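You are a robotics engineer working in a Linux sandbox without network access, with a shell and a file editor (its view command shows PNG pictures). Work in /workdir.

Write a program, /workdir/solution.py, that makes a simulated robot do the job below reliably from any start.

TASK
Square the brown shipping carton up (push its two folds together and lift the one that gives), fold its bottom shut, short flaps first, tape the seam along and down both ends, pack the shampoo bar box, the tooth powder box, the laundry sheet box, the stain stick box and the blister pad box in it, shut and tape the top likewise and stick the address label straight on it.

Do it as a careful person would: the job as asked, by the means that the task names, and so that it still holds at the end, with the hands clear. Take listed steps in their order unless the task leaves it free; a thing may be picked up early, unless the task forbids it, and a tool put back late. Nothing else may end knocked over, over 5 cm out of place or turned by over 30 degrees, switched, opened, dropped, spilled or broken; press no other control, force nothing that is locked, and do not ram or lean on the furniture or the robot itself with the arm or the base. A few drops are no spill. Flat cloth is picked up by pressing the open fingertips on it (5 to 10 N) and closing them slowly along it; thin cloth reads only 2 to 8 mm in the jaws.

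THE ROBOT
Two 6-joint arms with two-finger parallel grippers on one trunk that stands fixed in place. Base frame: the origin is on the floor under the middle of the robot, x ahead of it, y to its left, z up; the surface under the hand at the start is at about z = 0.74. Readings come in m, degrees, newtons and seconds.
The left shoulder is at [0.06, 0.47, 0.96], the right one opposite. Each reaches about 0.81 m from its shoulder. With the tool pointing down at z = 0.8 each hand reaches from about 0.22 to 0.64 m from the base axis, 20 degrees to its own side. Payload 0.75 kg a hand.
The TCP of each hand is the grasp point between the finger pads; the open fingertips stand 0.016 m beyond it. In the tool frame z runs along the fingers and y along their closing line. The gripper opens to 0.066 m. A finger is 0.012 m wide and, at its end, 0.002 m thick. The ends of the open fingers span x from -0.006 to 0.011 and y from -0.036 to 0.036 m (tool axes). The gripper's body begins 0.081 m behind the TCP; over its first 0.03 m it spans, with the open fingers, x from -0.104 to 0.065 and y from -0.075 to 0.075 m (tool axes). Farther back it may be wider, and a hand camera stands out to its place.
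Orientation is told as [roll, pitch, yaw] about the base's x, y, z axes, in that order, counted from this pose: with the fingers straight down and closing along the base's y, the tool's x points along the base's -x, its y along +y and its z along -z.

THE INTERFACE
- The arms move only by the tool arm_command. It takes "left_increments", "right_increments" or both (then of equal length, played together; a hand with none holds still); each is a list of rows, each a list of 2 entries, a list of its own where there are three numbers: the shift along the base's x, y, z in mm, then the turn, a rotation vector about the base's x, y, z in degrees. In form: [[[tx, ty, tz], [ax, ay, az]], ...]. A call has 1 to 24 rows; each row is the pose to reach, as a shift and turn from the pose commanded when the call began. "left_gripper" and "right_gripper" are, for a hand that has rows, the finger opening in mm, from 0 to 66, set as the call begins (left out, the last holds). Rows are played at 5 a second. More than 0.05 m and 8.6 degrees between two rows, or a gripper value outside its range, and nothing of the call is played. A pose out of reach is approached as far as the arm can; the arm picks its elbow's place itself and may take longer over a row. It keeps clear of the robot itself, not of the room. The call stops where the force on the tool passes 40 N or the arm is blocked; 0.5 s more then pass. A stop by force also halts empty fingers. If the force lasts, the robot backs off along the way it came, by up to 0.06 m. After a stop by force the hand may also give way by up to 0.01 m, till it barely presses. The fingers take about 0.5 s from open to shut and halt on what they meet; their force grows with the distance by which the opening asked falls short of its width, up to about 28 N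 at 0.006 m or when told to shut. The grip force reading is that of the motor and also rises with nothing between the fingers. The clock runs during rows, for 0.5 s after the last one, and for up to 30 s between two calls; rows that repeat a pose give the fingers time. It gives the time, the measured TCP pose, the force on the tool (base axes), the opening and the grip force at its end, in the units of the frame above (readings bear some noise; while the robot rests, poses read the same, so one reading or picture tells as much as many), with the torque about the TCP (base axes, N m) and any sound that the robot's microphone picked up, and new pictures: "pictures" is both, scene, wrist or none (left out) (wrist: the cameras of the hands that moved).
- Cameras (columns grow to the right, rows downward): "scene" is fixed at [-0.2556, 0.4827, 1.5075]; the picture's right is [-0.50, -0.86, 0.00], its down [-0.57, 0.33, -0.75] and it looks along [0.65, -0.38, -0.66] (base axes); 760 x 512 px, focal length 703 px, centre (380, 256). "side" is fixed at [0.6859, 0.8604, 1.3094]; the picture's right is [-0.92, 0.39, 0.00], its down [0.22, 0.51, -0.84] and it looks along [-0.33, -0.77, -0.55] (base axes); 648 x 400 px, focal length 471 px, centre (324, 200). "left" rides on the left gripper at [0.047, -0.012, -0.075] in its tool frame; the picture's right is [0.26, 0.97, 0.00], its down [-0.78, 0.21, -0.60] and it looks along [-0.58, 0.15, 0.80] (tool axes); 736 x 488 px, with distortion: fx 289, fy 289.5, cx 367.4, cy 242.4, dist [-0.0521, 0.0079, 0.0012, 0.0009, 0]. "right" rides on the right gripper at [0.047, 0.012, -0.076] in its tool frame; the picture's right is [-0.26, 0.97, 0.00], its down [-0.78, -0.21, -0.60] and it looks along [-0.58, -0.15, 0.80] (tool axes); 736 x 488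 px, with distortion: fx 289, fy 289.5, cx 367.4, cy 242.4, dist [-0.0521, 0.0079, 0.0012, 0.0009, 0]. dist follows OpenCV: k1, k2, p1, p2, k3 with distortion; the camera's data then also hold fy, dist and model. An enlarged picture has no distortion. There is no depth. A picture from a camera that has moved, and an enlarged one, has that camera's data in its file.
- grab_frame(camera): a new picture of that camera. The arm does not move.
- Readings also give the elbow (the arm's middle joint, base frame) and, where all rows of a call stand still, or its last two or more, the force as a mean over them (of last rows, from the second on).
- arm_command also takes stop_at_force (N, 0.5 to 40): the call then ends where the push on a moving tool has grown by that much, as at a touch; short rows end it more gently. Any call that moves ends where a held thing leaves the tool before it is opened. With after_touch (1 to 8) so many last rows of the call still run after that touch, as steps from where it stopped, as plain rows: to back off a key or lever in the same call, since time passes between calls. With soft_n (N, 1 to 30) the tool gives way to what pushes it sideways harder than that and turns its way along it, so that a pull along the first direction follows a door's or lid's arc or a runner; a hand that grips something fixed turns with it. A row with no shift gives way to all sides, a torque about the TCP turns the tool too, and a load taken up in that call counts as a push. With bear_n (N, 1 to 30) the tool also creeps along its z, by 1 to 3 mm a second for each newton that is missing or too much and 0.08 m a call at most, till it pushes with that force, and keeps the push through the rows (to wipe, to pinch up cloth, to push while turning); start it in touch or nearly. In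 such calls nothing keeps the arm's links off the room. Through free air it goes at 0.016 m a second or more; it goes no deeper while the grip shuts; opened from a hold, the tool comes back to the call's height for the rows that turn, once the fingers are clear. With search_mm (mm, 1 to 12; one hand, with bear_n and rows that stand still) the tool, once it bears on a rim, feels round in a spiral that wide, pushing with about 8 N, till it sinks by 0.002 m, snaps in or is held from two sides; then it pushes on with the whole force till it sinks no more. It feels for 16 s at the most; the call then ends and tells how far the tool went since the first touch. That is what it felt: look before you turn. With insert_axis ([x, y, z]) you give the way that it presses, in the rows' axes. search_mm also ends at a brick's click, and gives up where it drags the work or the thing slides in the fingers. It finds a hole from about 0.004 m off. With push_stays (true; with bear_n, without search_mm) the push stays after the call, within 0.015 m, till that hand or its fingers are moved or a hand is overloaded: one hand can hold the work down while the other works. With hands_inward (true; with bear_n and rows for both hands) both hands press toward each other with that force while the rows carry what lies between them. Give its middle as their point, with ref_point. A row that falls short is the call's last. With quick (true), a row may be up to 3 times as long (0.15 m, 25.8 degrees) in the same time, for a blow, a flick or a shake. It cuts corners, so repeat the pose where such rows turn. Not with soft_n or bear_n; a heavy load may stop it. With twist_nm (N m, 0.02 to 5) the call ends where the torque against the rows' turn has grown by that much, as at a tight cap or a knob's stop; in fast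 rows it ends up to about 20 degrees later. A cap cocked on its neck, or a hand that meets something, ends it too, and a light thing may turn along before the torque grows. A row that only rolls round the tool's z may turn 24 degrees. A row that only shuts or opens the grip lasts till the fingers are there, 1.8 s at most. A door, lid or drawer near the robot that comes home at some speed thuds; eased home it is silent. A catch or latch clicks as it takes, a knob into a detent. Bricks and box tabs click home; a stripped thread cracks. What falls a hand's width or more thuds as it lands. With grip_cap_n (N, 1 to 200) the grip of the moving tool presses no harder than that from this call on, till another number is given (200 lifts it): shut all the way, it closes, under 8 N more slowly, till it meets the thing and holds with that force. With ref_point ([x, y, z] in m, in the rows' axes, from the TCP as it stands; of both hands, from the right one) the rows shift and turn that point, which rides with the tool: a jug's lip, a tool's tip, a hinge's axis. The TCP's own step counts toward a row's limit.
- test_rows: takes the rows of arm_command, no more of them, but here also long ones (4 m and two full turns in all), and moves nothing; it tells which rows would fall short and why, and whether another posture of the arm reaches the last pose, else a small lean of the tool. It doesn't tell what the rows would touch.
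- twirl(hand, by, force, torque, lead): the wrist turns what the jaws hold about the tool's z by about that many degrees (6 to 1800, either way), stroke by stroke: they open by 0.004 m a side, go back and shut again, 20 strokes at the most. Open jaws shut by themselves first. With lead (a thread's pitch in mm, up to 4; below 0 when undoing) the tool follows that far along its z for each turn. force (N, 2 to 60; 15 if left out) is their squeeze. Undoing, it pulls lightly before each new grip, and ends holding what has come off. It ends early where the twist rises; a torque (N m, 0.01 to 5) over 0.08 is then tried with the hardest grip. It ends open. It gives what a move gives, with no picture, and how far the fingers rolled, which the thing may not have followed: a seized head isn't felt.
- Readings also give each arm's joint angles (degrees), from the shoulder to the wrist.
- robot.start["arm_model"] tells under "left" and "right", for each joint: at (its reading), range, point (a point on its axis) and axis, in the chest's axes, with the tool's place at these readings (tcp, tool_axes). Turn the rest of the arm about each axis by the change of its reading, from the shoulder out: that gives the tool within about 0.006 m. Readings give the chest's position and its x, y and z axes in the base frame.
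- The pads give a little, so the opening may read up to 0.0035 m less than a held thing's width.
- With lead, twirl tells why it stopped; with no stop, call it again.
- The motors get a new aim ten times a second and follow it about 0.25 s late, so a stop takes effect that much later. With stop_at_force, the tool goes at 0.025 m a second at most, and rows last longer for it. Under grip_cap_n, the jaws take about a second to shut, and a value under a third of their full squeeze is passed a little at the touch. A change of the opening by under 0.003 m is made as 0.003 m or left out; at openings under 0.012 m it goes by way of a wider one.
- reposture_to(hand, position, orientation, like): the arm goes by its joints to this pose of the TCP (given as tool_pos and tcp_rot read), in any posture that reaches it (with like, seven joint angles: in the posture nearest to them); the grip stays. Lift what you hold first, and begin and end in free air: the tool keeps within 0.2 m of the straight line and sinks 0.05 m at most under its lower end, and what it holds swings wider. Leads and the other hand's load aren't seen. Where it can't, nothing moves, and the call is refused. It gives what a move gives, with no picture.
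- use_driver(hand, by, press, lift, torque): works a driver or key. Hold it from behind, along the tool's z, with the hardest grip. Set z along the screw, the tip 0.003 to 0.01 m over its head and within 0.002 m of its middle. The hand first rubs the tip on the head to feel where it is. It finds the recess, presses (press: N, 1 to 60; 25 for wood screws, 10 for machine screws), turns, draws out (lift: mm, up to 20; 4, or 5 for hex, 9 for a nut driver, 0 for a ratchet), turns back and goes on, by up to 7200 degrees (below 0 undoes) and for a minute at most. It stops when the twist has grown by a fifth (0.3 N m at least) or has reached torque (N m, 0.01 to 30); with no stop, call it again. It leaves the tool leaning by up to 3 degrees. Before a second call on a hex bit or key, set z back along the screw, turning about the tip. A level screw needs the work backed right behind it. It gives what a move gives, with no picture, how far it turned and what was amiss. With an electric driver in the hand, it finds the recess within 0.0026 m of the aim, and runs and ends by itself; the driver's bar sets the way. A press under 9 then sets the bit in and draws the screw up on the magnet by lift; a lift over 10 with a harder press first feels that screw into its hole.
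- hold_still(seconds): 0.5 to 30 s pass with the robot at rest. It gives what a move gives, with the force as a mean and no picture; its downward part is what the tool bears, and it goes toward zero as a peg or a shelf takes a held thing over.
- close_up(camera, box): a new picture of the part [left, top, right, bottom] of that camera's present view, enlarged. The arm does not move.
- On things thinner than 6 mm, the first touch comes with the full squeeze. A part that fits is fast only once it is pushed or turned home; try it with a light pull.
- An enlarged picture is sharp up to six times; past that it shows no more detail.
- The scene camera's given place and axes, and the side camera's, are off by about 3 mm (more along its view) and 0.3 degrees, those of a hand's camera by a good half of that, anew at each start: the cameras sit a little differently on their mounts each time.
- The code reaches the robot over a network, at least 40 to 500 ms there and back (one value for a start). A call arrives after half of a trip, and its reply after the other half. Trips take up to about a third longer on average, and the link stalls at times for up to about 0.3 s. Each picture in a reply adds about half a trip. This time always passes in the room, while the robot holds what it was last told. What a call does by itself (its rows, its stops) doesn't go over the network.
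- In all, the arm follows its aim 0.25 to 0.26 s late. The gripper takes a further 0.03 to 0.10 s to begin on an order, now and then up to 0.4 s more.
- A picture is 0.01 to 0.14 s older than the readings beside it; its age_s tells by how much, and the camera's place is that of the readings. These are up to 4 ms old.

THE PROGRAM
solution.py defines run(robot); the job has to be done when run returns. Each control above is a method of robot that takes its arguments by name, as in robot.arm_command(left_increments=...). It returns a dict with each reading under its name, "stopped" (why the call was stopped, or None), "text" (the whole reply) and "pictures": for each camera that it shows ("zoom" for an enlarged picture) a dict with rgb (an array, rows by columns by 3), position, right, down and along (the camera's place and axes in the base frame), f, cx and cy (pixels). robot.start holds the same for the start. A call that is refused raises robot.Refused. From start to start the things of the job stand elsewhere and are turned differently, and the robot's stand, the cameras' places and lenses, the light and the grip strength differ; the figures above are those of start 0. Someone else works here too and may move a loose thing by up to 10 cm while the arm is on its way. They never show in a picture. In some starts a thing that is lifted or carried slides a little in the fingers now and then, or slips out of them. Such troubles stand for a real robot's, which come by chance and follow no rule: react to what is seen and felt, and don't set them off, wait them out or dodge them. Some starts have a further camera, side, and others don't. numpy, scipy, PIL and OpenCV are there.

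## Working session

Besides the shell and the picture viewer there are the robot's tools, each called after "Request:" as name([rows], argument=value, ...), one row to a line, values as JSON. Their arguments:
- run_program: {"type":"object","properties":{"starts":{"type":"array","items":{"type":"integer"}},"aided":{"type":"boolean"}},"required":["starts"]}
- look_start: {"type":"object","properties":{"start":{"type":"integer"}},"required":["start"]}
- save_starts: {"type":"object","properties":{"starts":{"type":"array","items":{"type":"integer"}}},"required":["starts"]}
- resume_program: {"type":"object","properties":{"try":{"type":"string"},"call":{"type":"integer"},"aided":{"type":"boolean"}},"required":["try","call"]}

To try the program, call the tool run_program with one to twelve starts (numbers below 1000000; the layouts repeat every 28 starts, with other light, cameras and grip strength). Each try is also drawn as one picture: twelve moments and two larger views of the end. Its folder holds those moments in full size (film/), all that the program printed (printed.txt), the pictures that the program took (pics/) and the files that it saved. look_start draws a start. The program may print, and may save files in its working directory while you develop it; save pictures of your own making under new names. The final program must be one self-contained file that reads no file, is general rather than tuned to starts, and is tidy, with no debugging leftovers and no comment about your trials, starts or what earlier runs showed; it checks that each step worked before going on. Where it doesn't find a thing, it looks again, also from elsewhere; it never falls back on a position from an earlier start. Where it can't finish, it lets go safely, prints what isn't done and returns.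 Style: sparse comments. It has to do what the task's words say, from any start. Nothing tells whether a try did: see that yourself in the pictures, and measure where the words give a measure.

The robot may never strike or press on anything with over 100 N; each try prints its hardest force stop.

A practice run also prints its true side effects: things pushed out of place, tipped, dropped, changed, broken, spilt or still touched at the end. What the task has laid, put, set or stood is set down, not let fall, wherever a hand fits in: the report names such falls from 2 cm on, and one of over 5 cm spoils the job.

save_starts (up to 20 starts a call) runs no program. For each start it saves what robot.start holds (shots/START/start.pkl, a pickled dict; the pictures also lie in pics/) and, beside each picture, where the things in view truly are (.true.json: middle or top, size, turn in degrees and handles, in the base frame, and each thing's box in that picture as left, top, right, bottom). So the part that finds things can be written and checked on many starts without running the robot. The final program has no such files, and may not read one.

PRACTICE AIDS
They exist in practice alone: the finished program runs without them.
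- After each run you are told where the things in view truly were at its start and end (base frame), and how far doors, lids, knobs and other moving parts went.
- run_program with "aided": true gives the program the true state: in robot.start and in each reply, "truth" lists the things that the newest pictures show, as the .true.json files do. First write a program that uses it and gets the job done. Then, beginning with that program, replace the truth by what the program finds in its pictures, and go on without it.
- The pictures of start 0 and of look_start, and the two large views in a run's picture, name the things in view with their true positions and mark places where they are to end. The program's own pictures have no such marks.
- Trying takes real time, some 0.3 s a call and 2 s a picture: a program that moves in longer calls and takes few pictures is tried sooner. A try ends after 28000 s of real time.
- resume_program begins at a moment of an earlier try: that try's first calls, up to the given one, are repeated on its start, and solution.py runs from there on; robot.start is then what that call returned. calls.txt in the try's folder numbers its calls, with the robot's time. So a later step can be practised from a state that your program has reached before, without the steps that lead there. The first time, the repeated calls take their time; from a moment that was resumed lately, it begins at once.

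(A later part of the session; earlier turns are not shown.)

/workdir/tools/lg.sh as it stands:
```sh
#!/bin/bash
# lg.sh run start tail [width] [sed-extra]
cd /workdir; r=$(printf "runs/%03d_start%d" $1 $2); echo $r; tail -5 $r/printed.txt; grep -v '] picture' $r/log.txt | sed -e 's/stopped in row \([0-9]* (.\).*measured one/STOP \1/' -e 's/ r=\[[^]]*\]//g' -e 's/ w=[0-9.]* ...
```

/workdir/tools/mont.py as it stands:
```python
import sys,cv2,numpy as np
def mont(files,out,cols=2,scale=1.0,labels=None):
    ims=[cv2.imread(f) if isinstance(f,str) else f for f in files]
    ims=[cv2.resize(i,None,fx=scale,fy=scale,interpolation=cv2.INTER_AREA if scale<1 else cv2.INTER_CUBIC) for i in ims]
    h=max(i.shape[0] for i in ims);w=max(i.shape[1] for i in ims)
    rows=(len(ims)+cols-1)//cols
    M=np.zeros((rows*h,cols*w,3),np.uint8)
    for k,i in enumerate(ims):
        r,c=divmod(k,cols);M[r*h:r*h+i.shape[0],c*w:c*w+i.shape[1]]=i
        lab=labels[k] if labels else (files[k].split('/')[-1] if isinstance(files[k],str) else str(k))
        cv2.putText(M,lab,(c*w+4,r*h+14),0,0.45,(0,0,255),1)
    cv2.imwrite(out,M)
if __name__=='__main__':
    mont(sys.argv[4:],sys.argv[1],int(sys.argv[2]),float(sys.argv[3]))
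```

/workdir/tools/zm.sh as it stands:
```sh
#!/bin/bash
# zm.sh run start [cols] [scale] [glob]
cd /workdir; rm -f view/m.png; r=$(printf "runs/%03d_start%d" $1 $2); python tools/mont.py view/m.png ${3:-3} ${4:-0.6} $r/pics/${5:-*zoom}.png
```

Request:
resume_program(try="047_start9", call=171, aided=true)

```text
start 9: the program ran to its end; ended at 356 s after 54 calls; force stops 0; side effects: none; picture: runs/050_start9/film.png
truly, at the start (base frame, m): brown shipping carton middle [0.447, 0.091, 0.742], turned -94.0 degrees; shampoo bar box middle [0.374, 0.376, 0.757], turned -178.0 degrees; brown shipping carton inside top [0.402, 0.095, 0.828], turned -94.0 degrees; tooth powder box middle [0.51, 0.356, 0.758], turned -23.0 degrees; laundry sheet box middle [0.598, 0.466, 0.755], turned 5.0 degrees; stain stick box middle [0.545, 0.561, 0.756], turned -170.0 degrees; blister pad box middle [0.732, 0.308, 0.753], turned -6.0 degrees; address label middle [0.538, -0.456, 0.815], turned -97.0 degrees; brown shipping carton back bottom flap middle [0.34, -0.071, 0.752], turned to 0.0 degrees (shut 90.0, open 0.0); brown shipping carton right bottom flap middle [0.341, -0.106, 0.745], turned to -0.0 degrees (shut 90.0, open 0.0); brown shipping carton front bottom flap middle [0.353, 0.098, 0.742], turned to 0.0 degrees (shut 90.0, open 0.0); brown shipping carton back wall middle [0.434, -0.078, 0.752], turned to 178.0 degrees (shut 90.0, open 0.0); brown shipping carton left bottom flap middle [0.36, 0.133, 0.749], turned to 0.0 degrees (shut 90.0, open 0.0); brown shipping carton left wall middle [0.449, 0.126, 0.749], turned to 2.0 degrees (shut 90.0, open 0.0); brown shipping carton back top flap middle [0.527, -0.085, 0.752], turned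 to 0.0 degrees (shut 90.0, open 0.0); brown shipping carton front top flap middle [0.54, 0.084, 0.742], turned to 0.0 degrees (shut 90.0, open 0.0)
truly, at the end (base frame, m): brown shipping carton middle [0.48, 0.03, 0.876], turned 105.0 degrees; shampoo bar box middle [0.374, 0.376, 0.757], turned -178.0 degrees; brown shipping carton inside top [0.396, 0.007, 0.921], turned 105.0 degrees; tooth powder box middle [0.51, 0.356, 0.758], turned -23.0 degrees; laundry sheet box middle [0.598, 0.466, 0.755], turned 5.0 degrees; stain stick box middle [0.545, 0.561, 0.756], turned -170.0 degrees; blister pad box middle [0.732, 0.308, 0.753], turned -6.0 degrees; address label middle [0.538, -0.456, 0.815], turned -97.0 degrees; brown shipping carton left wall middle [0.428, -0.11, 0.876], turned to 89.7 degrees (shut 90.0, open 0.0); brown shipping carton right wall middle [0.363, 0.125, 0.876], turned to 89.7 degrees (shut 90.0, open 0.0); brown shipping carton left bottom flap middle [0.417, -0.069, 0.923], turned to 89.9 degrees (shut 90.0, open 0.0); brown shipping carton right bottom flap middle [0.375, 0.083, 0.923], turned to 89.9 degrees (shut 90.0, open 0.0); brown shipping carton left top flap middle [0.428, -0.11, 0.787], turned to 0.0 degrees (shut 90.0, open 0.0); brown shipping carton right top flap middle [0.364, 0.125, 0.787], turned to 0.0 degrees (shut 90.0, open 0.0); brown shipping carton back bottom flap middle [0.354, -0.004, 0.927], turned to 90.2 degrees (shut 90.0, open 0.0); brown shipping carton front bottom flap middle [0.438, 0.018, 0.927], turned to 90.2 degrees (shut 90.0, open 0.0)
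truly, parts that move: brown shipping carton back bottom flap turns from 90 (shut) to 0 (open) degrees: 0 at the start, 0 to 90.3 on the way, 90.2 at the end; brown shipping carton right bottom flap turns from 90 (shut) to 0 (open) degrees: -0 at the start, -0 to 90 on the way, 89.9 at the end; brown shipping carton front bottom flap turns from 90 (shut) to 0 (open) degrees: 0 at the start, 0 to 90.3 on the way, 90.2 at the end; brown shipping carton back wall turns from 90 (shut) to 0 (open) degrees: 178 at the start, 90.2 to 178 on the way, 90.3 at the end; brown shipping carton left bottom flap turns from 90 (shut) to 0 (open) degrees: 0 at the start, 0 to 90 on the way, 89.9 at the end; brown shipping carton left wall turns from 90 (shut) to 0 (open) degrees: 2 at the start, 2 to 89.8 on the way, 89.7 at the end; brown shipping carton back top flap turns from 90 (shut) to 0 (open) degrees: 0 at the start, 0 to 1 on the way, 0.5 at the end; brown shipping carton front top flap turns from 90 (shut) to 0 (open) degrees: 0 at the start, -0.3 to 0 on the way, -0.3 at the end
```

```bash
cd /workdir; tools/lg.sh 50 9 90 200 's/bbf=.*C=/C=/' | grep "carton\|squeeze\|lift\|wait\|touch"; tools/zm.sh 50 9 2 0.7
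```

```text
carton [389.4, 6.6, 875.5] yaw -76.0 z [-0. 0.01 1. ] th 89.7 parts 9 res 1.8 C=[474, 27, 876]/104/90
[180] touch t=311.7 | l [353 140 892] d=[1.1 0.7 0.0] F=[-4 3 4] | r [421 -132 894] d=[1.6 -1.1 0.4] F=[-5 -3 3] # C=[474 29 876]/104/90
[181] squeeze 0 8 t=313.1 | l [353 140 891] d=[1.0 0.8 -0.7] F=[-4 15 1] | r [422 -132 894] d=[2.3 -0.7 0.7] F=[6 -9 2] # C=[474 29 876]/104/90
[182] lift t=314.8 | l [350 139 915] d=[-2.2 -0.3 -2.2] F=[1 7 -8] | r [420 -133 919] d=[0.1 -1.9 0.1] F=[10 -7 -7] # C=[472 28 901]/104/90
carton [387.6, 6.9, 899.6] yaw -75.6 z [-0. 0. 1.] th 89.7 parts 10 res 1.9 C=[472, 28, 901]/104/90
[185] wait t=318.2 | l [350 139 915] d=[-2.5 -0.3 -2.0] F=[1 8 -9] | r [419 -133 919] d=[-0.2 -1.8 0.3] F=[9 -8 -7] # C=[471 28 901]/104/90
carton [387.1, 6.6, 899.7] yaw -75.6 z [-0.01 0. 1. ] th 89.7 parts 10 res 1.7 C=[471, 28, 901]/104/90
carton [388.3, 7.1, 875.5] yaw -75.4 z [-0. -0. 1.] th 89.7 parts 10 res 2.1 C=[473, 29, 876]/105/90
[196] touch t=327.8 | l [349 142 894] d=[0.5 1.2 -2.5] F=[-5 6 1] | r [422 -136 897] d=[1.2 -4.1 -0.1] F=[-6 -5 3] # C=[473 29 876]/105/90
[197] squeeze 30 8 t=329.2 | l [348 142 893] d=[-0.9 1.3 -3.7] F=[-7 14 2] | r [422 -136 895] d=[1.7 -3.9 -1.6] F=[-1 -13 2] # C=[473 29 876]/105/90
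[198] lift t=330.9 | l [350 142 920] d=[0.5 1.2 -1.8] F=[-3 10 -5] | r [423 -136 920] d=[2.2 -4.2 -1.8] F=[4 -9 -5] # C=[473 28 877]/105/90
carton [389.0, 6.0, 875.6] yaw -74.8 z [-0. 0. 1.] th 89.7 parts 10 res 1.8 C=[473, 28, 876]/105/90
[201] wait t=334.3 | l [350 142 921] d=[0.8 1.1 -1.0] F=[-3 11 -4] | r [423 -137 921] d=[2.5 -4.4 -0.7] F=[4 -11 -4] # C=[473 28 876]/105/90
carton [389.0, 5.7, 875.5] yaw -74.8 z [-0. 0. 1.] th 89.7 parts 10 res 2.0 C=[473, 28, 876]/105/90
carton [393.5, 8.0, 875.4] yaw -75.0 z [-0. -0. 1.] th 89.7 parts 10 res 1.9 C=[477, 30, 876]/105/90
[212] touch t=342.9 | l [356 143 897] d=[2.8 1.5 0.4] F=[-6 6 2] | r [429 -134 897] d=[2.8 -3.5 -0.1] F=[-5 -5 2] # C=[477 30 876]/105/90
[213] squeeze 30 16 t=344.9 | l [356 145 895] d=[2.9 2.8 -1.7] F=[-6 21 -3] | r [428 -135 896] d=[1.8 -4.3 -1.3] F=[0 -21 3] # C=[477 30 876]/106/90
[214] lift t=346.6 | l [355 144 920] d=[1.8 2.8 -1.8] F=[-4 18 -7] | r [428 -135 921] d=[2.2 -4.5 -0.6] F=[6 -17 -5] # C=[477 30 876]/106/90
carton [393.5, 6.9, 875.4] yaw -74.4 z [-0. -0. 1.] th 89.7 parts 10 res 2.0 C=[477, 30, 876]/106/90
[217] wait t=350.0 | l [355 144 921] d=[1.6 2.2 -0.9] F=[-5 19 -7] | r [429 -135 922] d=[2.3 -4.3 -0.1] F=[7 -18 -5] # C=[477 30 876]/106/90
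carton [393.7, 6.8, 875.4] yaw -74.1 z [-0. -0. 1.] th 89.7 parts 10 res 1.9 C=[477, 30, 876]/106/90
carton [395.9, 7.3, 875.4] yaw -74.7 z [-0. -0. 1.] th 89.7 parts 10 res 2.0 C=[480, 30, 876]/105/90
```

View /workdir/view/m.png

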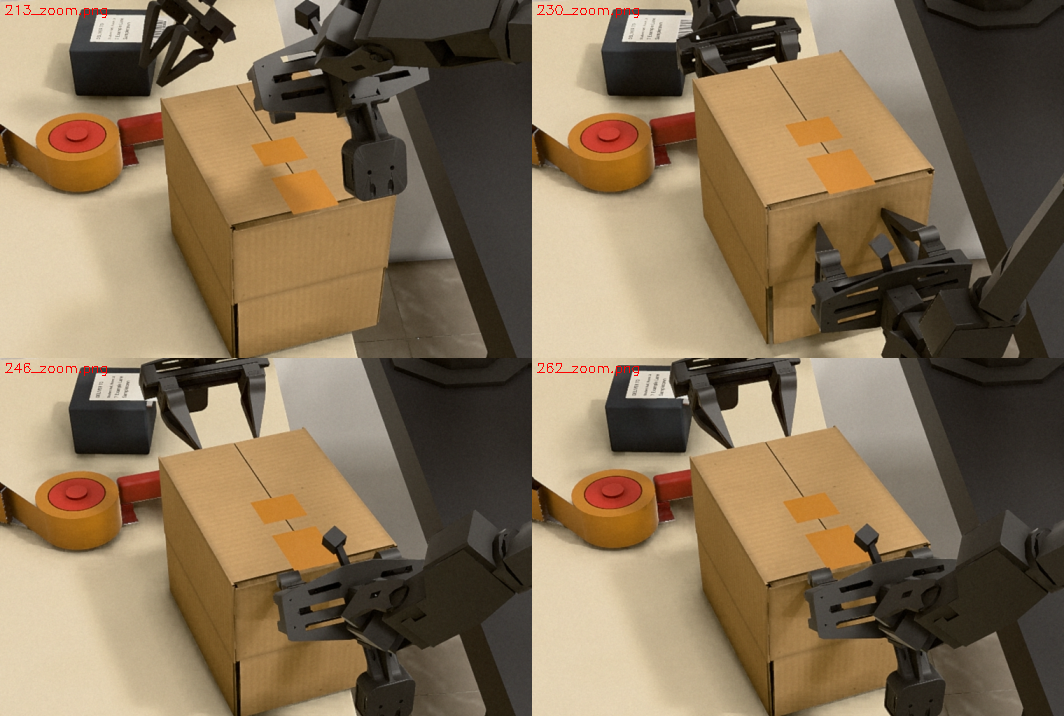

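```bash
cd /workdir && ls && wc -l src/*.py exp/dev.py && cat src/a_base.py src/b_arm.py
```

```text
__pycache__
build.sh
exp
old
pics
runs
shots
solution.py
src
start0
tools
view
   89 src/a_base.py
  133 src/b_arm.py
   39 src/c_cam.py
  110 src/d_robot.py
   42 src/e_fit.py
   29 src/f_carton.py
   50 src/g_calib.py
   15 src/h_job.py
   85 src/i_square.py
   71 src/j_fold.py
  148 src/k_tape.py
  155 exp/dev.py
  966 total
import numpy as np
import cv2
from scipy.optimize import least_squares, minimize
from scipy.spatial.transform import Rotation

X, Y, Z = np.eye(3)
TOOL0 = np.diag([-1.0, 1.0, -1.0])
HANDS = ("left", "right")


def vec(*a):
    return np.array(a, float)


def unit(v):
    v = np.asarray(v, float)
    return v / (np.linalg.norm(v) + 1e-12)


def norm(v):
    return float(np.linalg.norm(v))


def rot(axis, degrees):
    return from_rotvec(unit(axis) * degrees)


def rotvec(R):
    return Rotation.from_matrix(R).as_rotvec(degrees=True)


def from_rotvec(v):
    return cv2.Rodrigues(np.radians(np.array(v, float)))[0]


def wrap(a, period=360.0):
    return (a + period / 2) % period - period / 2


def heading(v):
    return float(np.degrees(np.arctan2(v[1], v[0])))


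def toward(azimuth, dip=0.0):
    a, d = np.radians([azimuth, dip])
    return vec(np.cos(a) * np.cos(d), np.sin(a) * np.cos(d), -np.sin(d))


class Pose:
    def __init__(self, p, R=None):
        self.p = np.array(p, float)
        self.R = np.eye(3) if R is None else np.array(R, float)

    def __matmul__(self, o):
        if isinstance(o, Pose):
            return Pose(self.p + self.R @ o.p, self.R @ o.R)
        return np.asarray(o, float) @ self.R.T + self.p

    def inv(self):
        return Pose(-self.R.T @ self.p, self.R.T)

    def moved(self, d):
        return Pose(self.p + d, self.R)

    def turned(self, axis, degrees, about=None):
        R = rot(axis, degrees)
        c = self.p if about is None else np.asarray(about, float)
        return Pose(c + R @ (self.p - c), R @ self.R)

    def blend(self, o, s):
        return Pose(self.p + s * (o.p - self.p), from_rotvec(s * rotvec(o.R @ self.R.T)) @ self.R)

    def gap(self, o):
        return norm(o.p - self.p), norm(rotvec(o.R @ self.R.T))


def aim(fingers, closing):
    """Tool axes with z along `fingers` and y as near to `closing` as can be."""
    z = unit(fingers)
    y = unit(np.asarray(closing, float) - z * np.dot(closing, z))
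    return np.column_stack([np.cross(y, z), y, z])


def from_rpy(rpy):
    return Rotation.from_euler("xyz", rpy, degrees=True).as_matrix() @ TOOL0


def to_rpy(R):
    return Rotation.from_matrix(R @ TOOL0).as_euler("xyz", degrees=True)
class Chain:
    """One arm's kinematics, taken from the robot's own description."""

    def __init__(self, model, chest):
        keep = [0, 1, 3, 4, 5, 6]
        self.at = np.array(model["at"])[keep]
        self.range = np.array(model["range"])[keep]
        self.point = np.array(model["point"])[keep] + chest
        self.axis = np.array([unit(a) for a in np.array(model["axis"])[keep]])
        self.tool = Pose(np.array(model["tcp"]) + chest, Rotation.from_matrix(np.array(model["tool_axes"]).T).as_matrix())
        self.shoulder, elbow, wrist = self.point[1], self.point[2], self.point[4]
        self.upper, self.fore, self.hand = norm(elbow - self.shoulder), norm(wrist - elbow), norm(self.tool.p - wrist)
        self.side = self.axis[0][2]
        self.crank = np.degrees(np.arccos((elbow - self.shoulder)[2] / self.upper))
        self.crank *= np.sign(np.dot(elbow - self.shoulder, toward(self.side * self.at[0])))
        self.crank -= self.at[1]

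    def solve(self, pose, near=None):
        """Joint angles for a tool pose and their margin to the limits (degrees; below 0: out of reach)."""
        w = pose.p - self.hand * pose.R[:, 2] - self.shoulder
        azimuth, d = heading(w), norm(w)
        c = (d * d - self.upper ** 2 - self.fore ** 2) / (2 * self.upper * self.fore)
        bend = np.degrees(np.arccos(np.clip(c, -1, 1)))
        lean = np.degrees(np.arctan2(np.hypot(w[0], w[1]), w[2]))
        lean -= np.degrees(np.arctan2(self.fore * np.sin(np.radians(bend)), self.upper + self.fore * np.cos(np.radians(bend))))
        local = (rot(Z, azimuth) @ rot(Y, lean + bend)).T @ pose.R
        b = np.degrees(np.arccos(np.clip(local[2, 2], -1, 1)))
        a = heading(local[:, 2])
        if near is not None and b < 1.5:
            a, b = self.side * near[3], b * np.cos(np.radians(a - self.side * near[3]))
        best = None
        for roll, pitch in ((a, b), (wrap(a + 180), -b)):
            spin = heading(((rot(Z, roll) @ rot(Y, pitch)).T @ local)[:, 0])
            q = vec(self.side * azimuth, lean - self.crank, bend + self.crank, self.side * roll, pitch, self.side * spin)
            if near is not None:
                q[[3, 5]] = near[[3, 5]] + wrap(q[[3, 5]] - near[[3, 5]])
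            cost = -pitch if near is None else np.abs(q - near)[3:].sum()
            if best is None or cost < best[0]:
                best = cost, q
        q = best[1]
        margin = min((q - self.range[:, 0]).min(), (self.range[:, 1] - q).min(), (self.upper + self.fore - d) * 1000)
        return q, margin

    def links(self, q):
        """A point and the axis of each joint, and the tool pose."""
        p, R, points, axes = vec(0, 0, 0), np.eye(3), [], []
        for k in range(6):
            points.append(p + R @ self.point[k])
            axes.append(R @ self.axis[k])
            R = R @ rot(self.axis[k], q[k] - self.at[k])
            p = points[k] - R @ self.point[k]
        return np.array(points), np.array(axes), Pose(p, R) @ self.tool

    def forward(self, q):
        return self.links(q)[2]

    def jacobian(self, q):
        points, axes, tool = self.links(q)
        return np.vstack([np.cross(axes, tool.p - points).T, axes.T])

    def torques(self, q, loads=()):
        """Joint torques of the arm's own weight and of loads (force, place in the tool frame)."""
        points, axes, tool = self.links(q)
        forces = [(1, -7.8 * Z, (points[1] + points[2]) / 2), (2, -8.8 * Z, (points[2] + points[4]) / 2), (5, -7.8 * Z, tool @ vec(0, 0, -0.1))]
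        forces += [(5, f, tool @ p) for f, p in loads]
        return sum((np.cross(p - points, f) * axes).sum(1) * (np.arange(6) <= last) for last, f, p in forces)


class Arm:
    """Turns true tool poses into commands that make up for sag, joint friction and encoder offsets."""

    FRICTION = vec(0.15, 0.22, 0.33, 0.22, 0.18, 0.14)
    LOADED_FRICTION = vec(0, 0.08, 0.02, 0, 0, 0)
    SAG = vec(0.85, 0.15, 0.14, 0.62, 0.35, 1.0)
    FLEX = vec(0, 0.03, 0.1, 0.5, 0.1, 0)

    def __init__(self, name, start):
        self.name = name
        self.chain = Chain(start["arm_model"][name], np.array(start["chest position"], float))
        self.offset, self.drift, self.bias, self.way = np.zeros((4, 6))
        self.lens = Pose(vec(0, 0, 0))
        self.load, self.push, self.point = [], vec(0, 0, 0), vec(0, 0, 0.016)
        self.read(start)
        self.resume()

    def read(self, reply):
        self.told = Pose(reply[self.name + "_tool_pos"], from_rpy(reply[self.name + "_tcp_rot"]))
        self.q = self.chain.solve(self.told, np.delete(reply[self.name + "_joint angles"], 2))[0]
        self.width, self.force = reply[self.name + "_gripper_width"], np.array(reply[self.name + "_ft_force"], float)

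    def strain(self, q):
        return self.chain.torques(q, self.load + [(-self.push, self.point)])

    def true_joints(self, q):
        return q + self.offset + self.FLEX * self.strain(q)

    @property
    def pose(self):
        return self.chain.forward(self.true_joints(self.q))

    def let_be(self):
        """Take the place where the tool stands as its goal."""
        self.goal, self.aim = self.pose, self.q.copy()

    def resume(self):
        """Start anew from the command that holds the arm where it is."""
        self.let_be()
        self.sent = self.chain.forward(self.q - self.SAG * self.strain(self.q) - self.drift)

    def command(self, pose):
        q = self.chain.solve(pose, self.aim + self.offset)[0] - self.offset
        weight = self.strain(q)
        q -= self.FLEX * weight
        step = q - self.aim
        self.way = np.clip(self.way + step / 0.04, -1, 1)
        self.bias *= np.exp(-np.abs(step).max() / 40)
        self.goal, self.aim = pose, q
        band = self.FRICTION + self.LOADED_FRICTION * np.abs(weight)
        return self.chain.forward(q - self.SAG * weight + band * self.way - self.drift - self.bias)

    def learn(self):
        """Put what the free arm is off by down to the model."""
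        off = np.clip(self.q - self.aim, -1, 1)
        self.drift, self.bias = np.clip(self.drift + 0.35 * off, -1, 1), np.clip(self.bias + 0.65 * off, -1, 1)
        self.aim = self.q.copy()

    @property
    def tip(self):
        return self.pose @ self.point

    @property
    def lag(self):
        return self.goal.p - self.pose.p
```

```bash
cd /workdir && cat src/c_cam.py src/d_robot.py src/e_fit.py src/f_carton.py
```

```text
class View:
    """A picture with its camera."""

    def __init__(self, picture):
        self.rgb = np.asarray(picture["rgb"])
        self.pose = Pose(picture["position"], np.column_stack([picture[k] for k in ("right", "down", "along")]))
        self.pose.R = Rotation.from_matrix(self.pose.R).as_matrix()
        self.f = vec(picture["f"], picture.get("fy", picture["f"]))
        self.c = vec(picture["cx"], picture["cy"])
        self.dist = np.array(picture.get("dist", np.zeros(5)), float)
        self.size = vec(self.rgb.shape[1], self.rgb.shape[0])
        self.arm = None

    def project(self, points, pose=None):
        pose = pose or self.pose
        p = (np.asarray(points, float) - pose.p) @ pose.R
        depth = np.maximum(p[..., 2], 1e-3)
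        x, y = np.clip(p[..., 0] / depth, -2.2, 2.2), np.clip(p[..., 1] / depth, -2.2, 2.2)
        k1, k2, p1, p2, k3 = self.dist
        r = x * x + y * y
        g = 1 + r * (k1 + r * (k2 + r * k3))
        u = x * g + 2 * p1 * x * y + p2 * (r + 2 * x * x)
        v = y * g + 2 * p2 * x * y + p1 * (r + 2 * y * y)
        return np.stack([u, v], -1) * self.f + self.c

    def rays(self, pixels):
        K = np.array([[self.f[0], 0, self.c[0]], [0, self.f[1], self.c[1]], [0, 0, 1]])
        n = cv2.undistortPoints(np.array(pixels, float).reshape(-1, 1, 2), K, self.dist)[:, 0]
        return np.column_stack([n, np.ones(len(n))]) @ self.pose.R.T

    def on_level(self, pixels, z):
        d = self.rays(pixels)
        return self.pose.p + d * ((z - self.pose.p[2]) / d[:, 2])[:, None]

    def sample(self, image, pixels, outside=0):
        px = np.asarray(pixels, np.float32)
        flat = px.reshape(-1, px.shape[-2], 2)
        got = cv2.remap(image, flat[..., 0], flat[..., 1], cv2.INTER_LINEAR, borderMode=cv2.BORDER_CONSTANT, borderValue=outside)
        return got.reshape(px.shape[:-1] + image.shape[2:])
class Trouble(Exception):
    """A step did not work."""


class Machine:
    """Both arms and the cameras."""

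    def __init__(self, robot):
        self.robot = robot
        self.left, self.right = (Arm(name, robot.start) for name in HANDS)
        self.arms = {"left": self.left, "right": self.right}
        self.fixed = {name: View(p) for name, p in robot.start["pictures"].items() if name in ("scene", "side")}
        self.stopped = None

    def take(self, reply):
        for arm in self.arms.values():
            arm.read(reply)
        self.stopped = reply.get("stopped") or ("out of reach" if "out of reach" in reply["text"] else None)
        return reply

    def move(self, left=None, right=None, speed=0.15, turn=37.0, grip=None, push=None, rest=0, ease=True, **options):
        """Take the hands along their poses, leg by leg in step (m/s, degrees/s). By hand: grip in mm, push in N at the end."""
        grip = dict(grip or {})
        push = {name: (self.arms[name].push, np.zeros(3) + force) for name, force in (push or {}).items()}
        paths = {name: [] for name in [*grip, *push]}
        paths.update({name: [p] if isinstance(p, Pose) else list(p) for name, p in zip(HANDS, (left, right)) if p is not None})
        legs = max(1, *map(len, paths.values()))
        for name, path in paths.items():
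            path.insert(0, self.arms[name].goal)
            path += [path[-1]] * (legs + 1 - len(path))
        gaps = np.array([[path[k].gap(path[k + 1]) for k in range(legs)] for path in paths.values()])
        marks = np.r_[0, np.cumsum((gaps / (0.2 * vec(speed, turn))).max((0, 2)) + 1e-6)]
        marks *= max([1] + [norm(b - a) / 3 / marks[-1] for a, b in push.values()])
        tail = min(0.25 * marks[-1], 0.3) if ease and marks[-1] > 0.5 else 0
        times = np.linspace(0, marks[-1] - tail, int(np.ceil(marks[-1] - tail - 1e-3)) + 1)[1:].tolist()
        times += [marks[-1]] * (rest + (tail > 0 or not times))
        places = np.interp(times, marks, np.arange(legs + 1))
        arms = [self.arms[name] for name in paths]
        rows = [[arm.sent for arm in arms]]
        for s in places:
            k = min(int(s), legs - 1)
            for name, (old, new) in push.items():
                self.arms[name].push = old + (new - old) * np.interp(s, np.arange(legs + 1), marks) / marks[-1]
            last, row = rows[-1], [arm.command(paths[arm.name][k].blend(paths[arm.name][k + 1], s - k)) for arm in arms]
            parts = int(max((a.gap(b) / vec(0.048, 8.4)).max() for a, b in zip(last, row))) + 1
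            rows += [[a.blend(b, (n + 1) / parts) for a, b in zip(last, row)] for n in range(parts)]
        for first in range(1, len(rows), 24):
            call = dict(options)
            for arm, poses in zip(arms, zip(*rows[first:first + 24])):
                call[arm.name + "_increments"] = [[(1000 * (p.p - arm.sent.p)).tolist(), rotvec(p.R @ arm.sent.R.T).tolist()] for p in poses]
                arm.sent = poses[-1]
                if arm.name in grip:
                    call[arm.name + "_gripper"] = float(grip.pop(arm.name))
            self.take(self.robot.arm_command(**call))
            if self.stopped:
                for arm in arms:
                    arm.push = vec(0, 0, 0)
                    arm.resume()
                return False
        return True

    def settle(self, *arms, within=0.0008, tries=2):
        """Bring free hands exactly to their goals."""
        for _ in range(tries):
            off = [arm for arm in arms if norm(arm.lag) > within]
            if not off:
                break
            for arm in off:
                arm.learn()
            self.move(**{arm.name: arm.goal for arm in off})

    def feel(self, *arms, way=-Z, first=0.006, reach=0.02, step=0.003):
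        """Step the hands on until each is held up. Gives how far each got, or None where it met nothing."""
        start = {arm: (arm.goal, arm.tip) for arm in arms}
        got = dict.fromkeys(arms)
        for far in np.arange(first, reach + step / 2, step):
            free = [arm for arm in arms if got[arm] is None]
            if free:
                whole = self.move(**{arm.name: start[arm][0].moved(far * way) for arm in free}, speed=0.025)
                for arm in free:
                    gone = (arm.tip - start[arm][1]) @ way
                    if far - gone > 0.0025 or not whole:
                        got[arm] = gone
        return [got[arm] for arm in arms]

    def swing(self, left=None, right=None, **options):
        """Go through free air by the joints. A goal is a pose or joint angles."""
        paths = {}
        for name, goal in zip(HANDS, (left, right)):
            if goal is not None:
                arm = self.arms[name]
                here = arm.chain.solve(arm.goal, arm.aim + arm.offset)[0]
                there = arm.chain.solve(goal)[0] if isinstance(goal, Pose) else goal
                paths[name] = [arm.chain.forward(here + s * (there - here)) for s in np.linspace(0, 1, 25)[1:]]
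        return self.move(**paths, **{"speed": 0.2, **options})

    def reposture(self, arm, goal):
        """Let the robot find the way to a pose or to joint angles, also through a straight wrist."""
        q = (arm.chain.solve(goal)[0] if isinstance(goal, Pose) else goal) - arm.offset
        q -= (arm.SAG + arm.FLEX) * arm.strain(q)
        sent = arm.chain.forward(q)
        self.take(self.robot.reposture_to(hand=arm.name, position=sent.p.tolist(), orientation=to_rpy(sent.R).tolist(), like=np.insert(q, 2, 0).tolist()))
        arm.sent = sent
        arm.let_be()

    def hand_view(self, arm):
        view = View(self.robot.grab_frame(camera=arm.name)["pictures"][arm.name])
        view.arm, view.q, view.mount = arm, arm.q.copy(), arm.told.inv() @ view.pose
        view.pose = arm.pose @ view.mount @ arm.lens
        return view
def refine(residuals, x, spread, scale, rounds=3):
    """Robust Gauss-Newton fit of x, held near 0 by its spread."""
    x = np.array(x, float)
    for _ in range(rounds):
        r = residuals(x)
        J = np.column_stack([(residuals(x + 0.01 * d) - r) / 0.01 for d in np.eye(len(x))])
        step = np.zeros(len(x))
        for _ in range(5):
            w = 1 / (1 + ((r + J @ step) / scale) ** 2) / scale ** 2
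            H = J.T @ (J * w[:, None]) + np.diag(spread ** -2.0)
            step = -np.linalg.solve(H, J.T @ (w * r) + x / spread ** 2)
        x += step
    return x, np.sqrt(np.diag(np.linalg.inv(H)))


def tones(view):
    """Per pixel: log of red over blue, of red over green, and of the brightness."""
    if not hasattr(view, "tones"):
        f = np.log(cv2.GaussianBlur(view.rgb.astype(np.float32), (0, 0), 0.6) + 6)
        view.tones = np.dstack([f[..., 0] - f[..., 2], f[..., 0] - f[..., 1], f.mean(2)])
    return view.tones


def find_edges(view, camera, points, along, outward, reach, face):
    """Look across each model edge for where the colour `face` ends. Gives which were found, the pixels and normals."""
    px = view.project(points, camera)
    t = view.project(points + 1e-3 * along, camera) - px
    t /= np.linalg.norm(t, axis=1)[:, None] + 1e-9
    n = np.column_stack([t[:, 1], -t[:, 0]])
    n *= np.sign(((view.project(points + 1e-3 * outward, camera) - px) * n).sum(1))[:, None]
    s = np.arange(-reach - 3, reach + 3.1, 0.5)
    line = px[:, None] + s[None, :, None] * n[:, None]
    profile = np.mean([view.sample(tones(view), line + k * t[:, None]) for k in (-1, 0, 1)], 0)
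    f = np.dstack([profile[..., 0], np.exp(profile[..., 2] - face[2])])
    inside = (np.abs(profile[:, :-6] - face) < (0.15, 0.07, 0.5)).all(2)
    step = np.linalg.norm(f[:, 6:] - f[:, :-6], axis=2) * inside * np.exp(-0.5 * (s[3:-3] / reach) ** 2)
    k, rows = step.argmax(1), np.arange(len(px))
    fine = np.linalg.norm(f[:, 4:-2] - f[:, 2:-4], axis=2)
    w = np.maximum(fine - 0.3 * fine[rows, k][:, None], 0) * (np.abs(np.arange(step.shape[1]) - k[:, None]) <= 3)
    found = px + ((w * s[3:-3]).sum(1) / (w.sum(1) + 1e-9))[:, None] * n
    good = (step[rows, k] > 0.2) & (view.sample(tones(view), (found + 7 * n)[None])[0, :, 2] > face[2] - 0.9)
    return np.nonzero(good)[0], found[good], n[good]
TABLE = 0.74
LONG, SHORT, CARD = 0.24, 0.17, 0.0035
HALF_LONG, HALF_SHORT, FLAP = 0.051, 0.047, 0.086
HALF = 0.1366
FRONT, RIGHT, BACK, LEFT = range(4)


def sincos(degrees):
    return np.sin(np.radians(degrees)), np.cos(np.radians(degrees))


class Carton:
    """The opened carton. Its x runs along the long walls, its z toward the flaps being worked on."""

    def __init__(self, pose, corner=90.0):
        self.pose, self.corner, self.yaw = pose, corner, heading(pose.R[:, 0])

    def hinge(self, k, end=1):
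        """A flap's crease: x along it, y out of the carton, z along the unfolded flap."""
        sin, cos = sincos(self.corner)
        side = 1 if k in (RIGHT, BACK) else -1
        if k in (FRONT, BACK):
            p, out = side * SHORT / 2 * vec(cos, sin, 0) + end * HALF_LONG * Z, side * Y
        else:
            p, out = side * LONG / 2 * X + end * HALF_SHORT * Z, side * vec(sin, -cos, 0)
        return self.pose @ Pose(p, aim(end * Z, out))

    def flap(self, k, angle, end=1):
        return self.hinge(k, end) @ Pose(vec(0, 0, 0), rot(X, angle))
```

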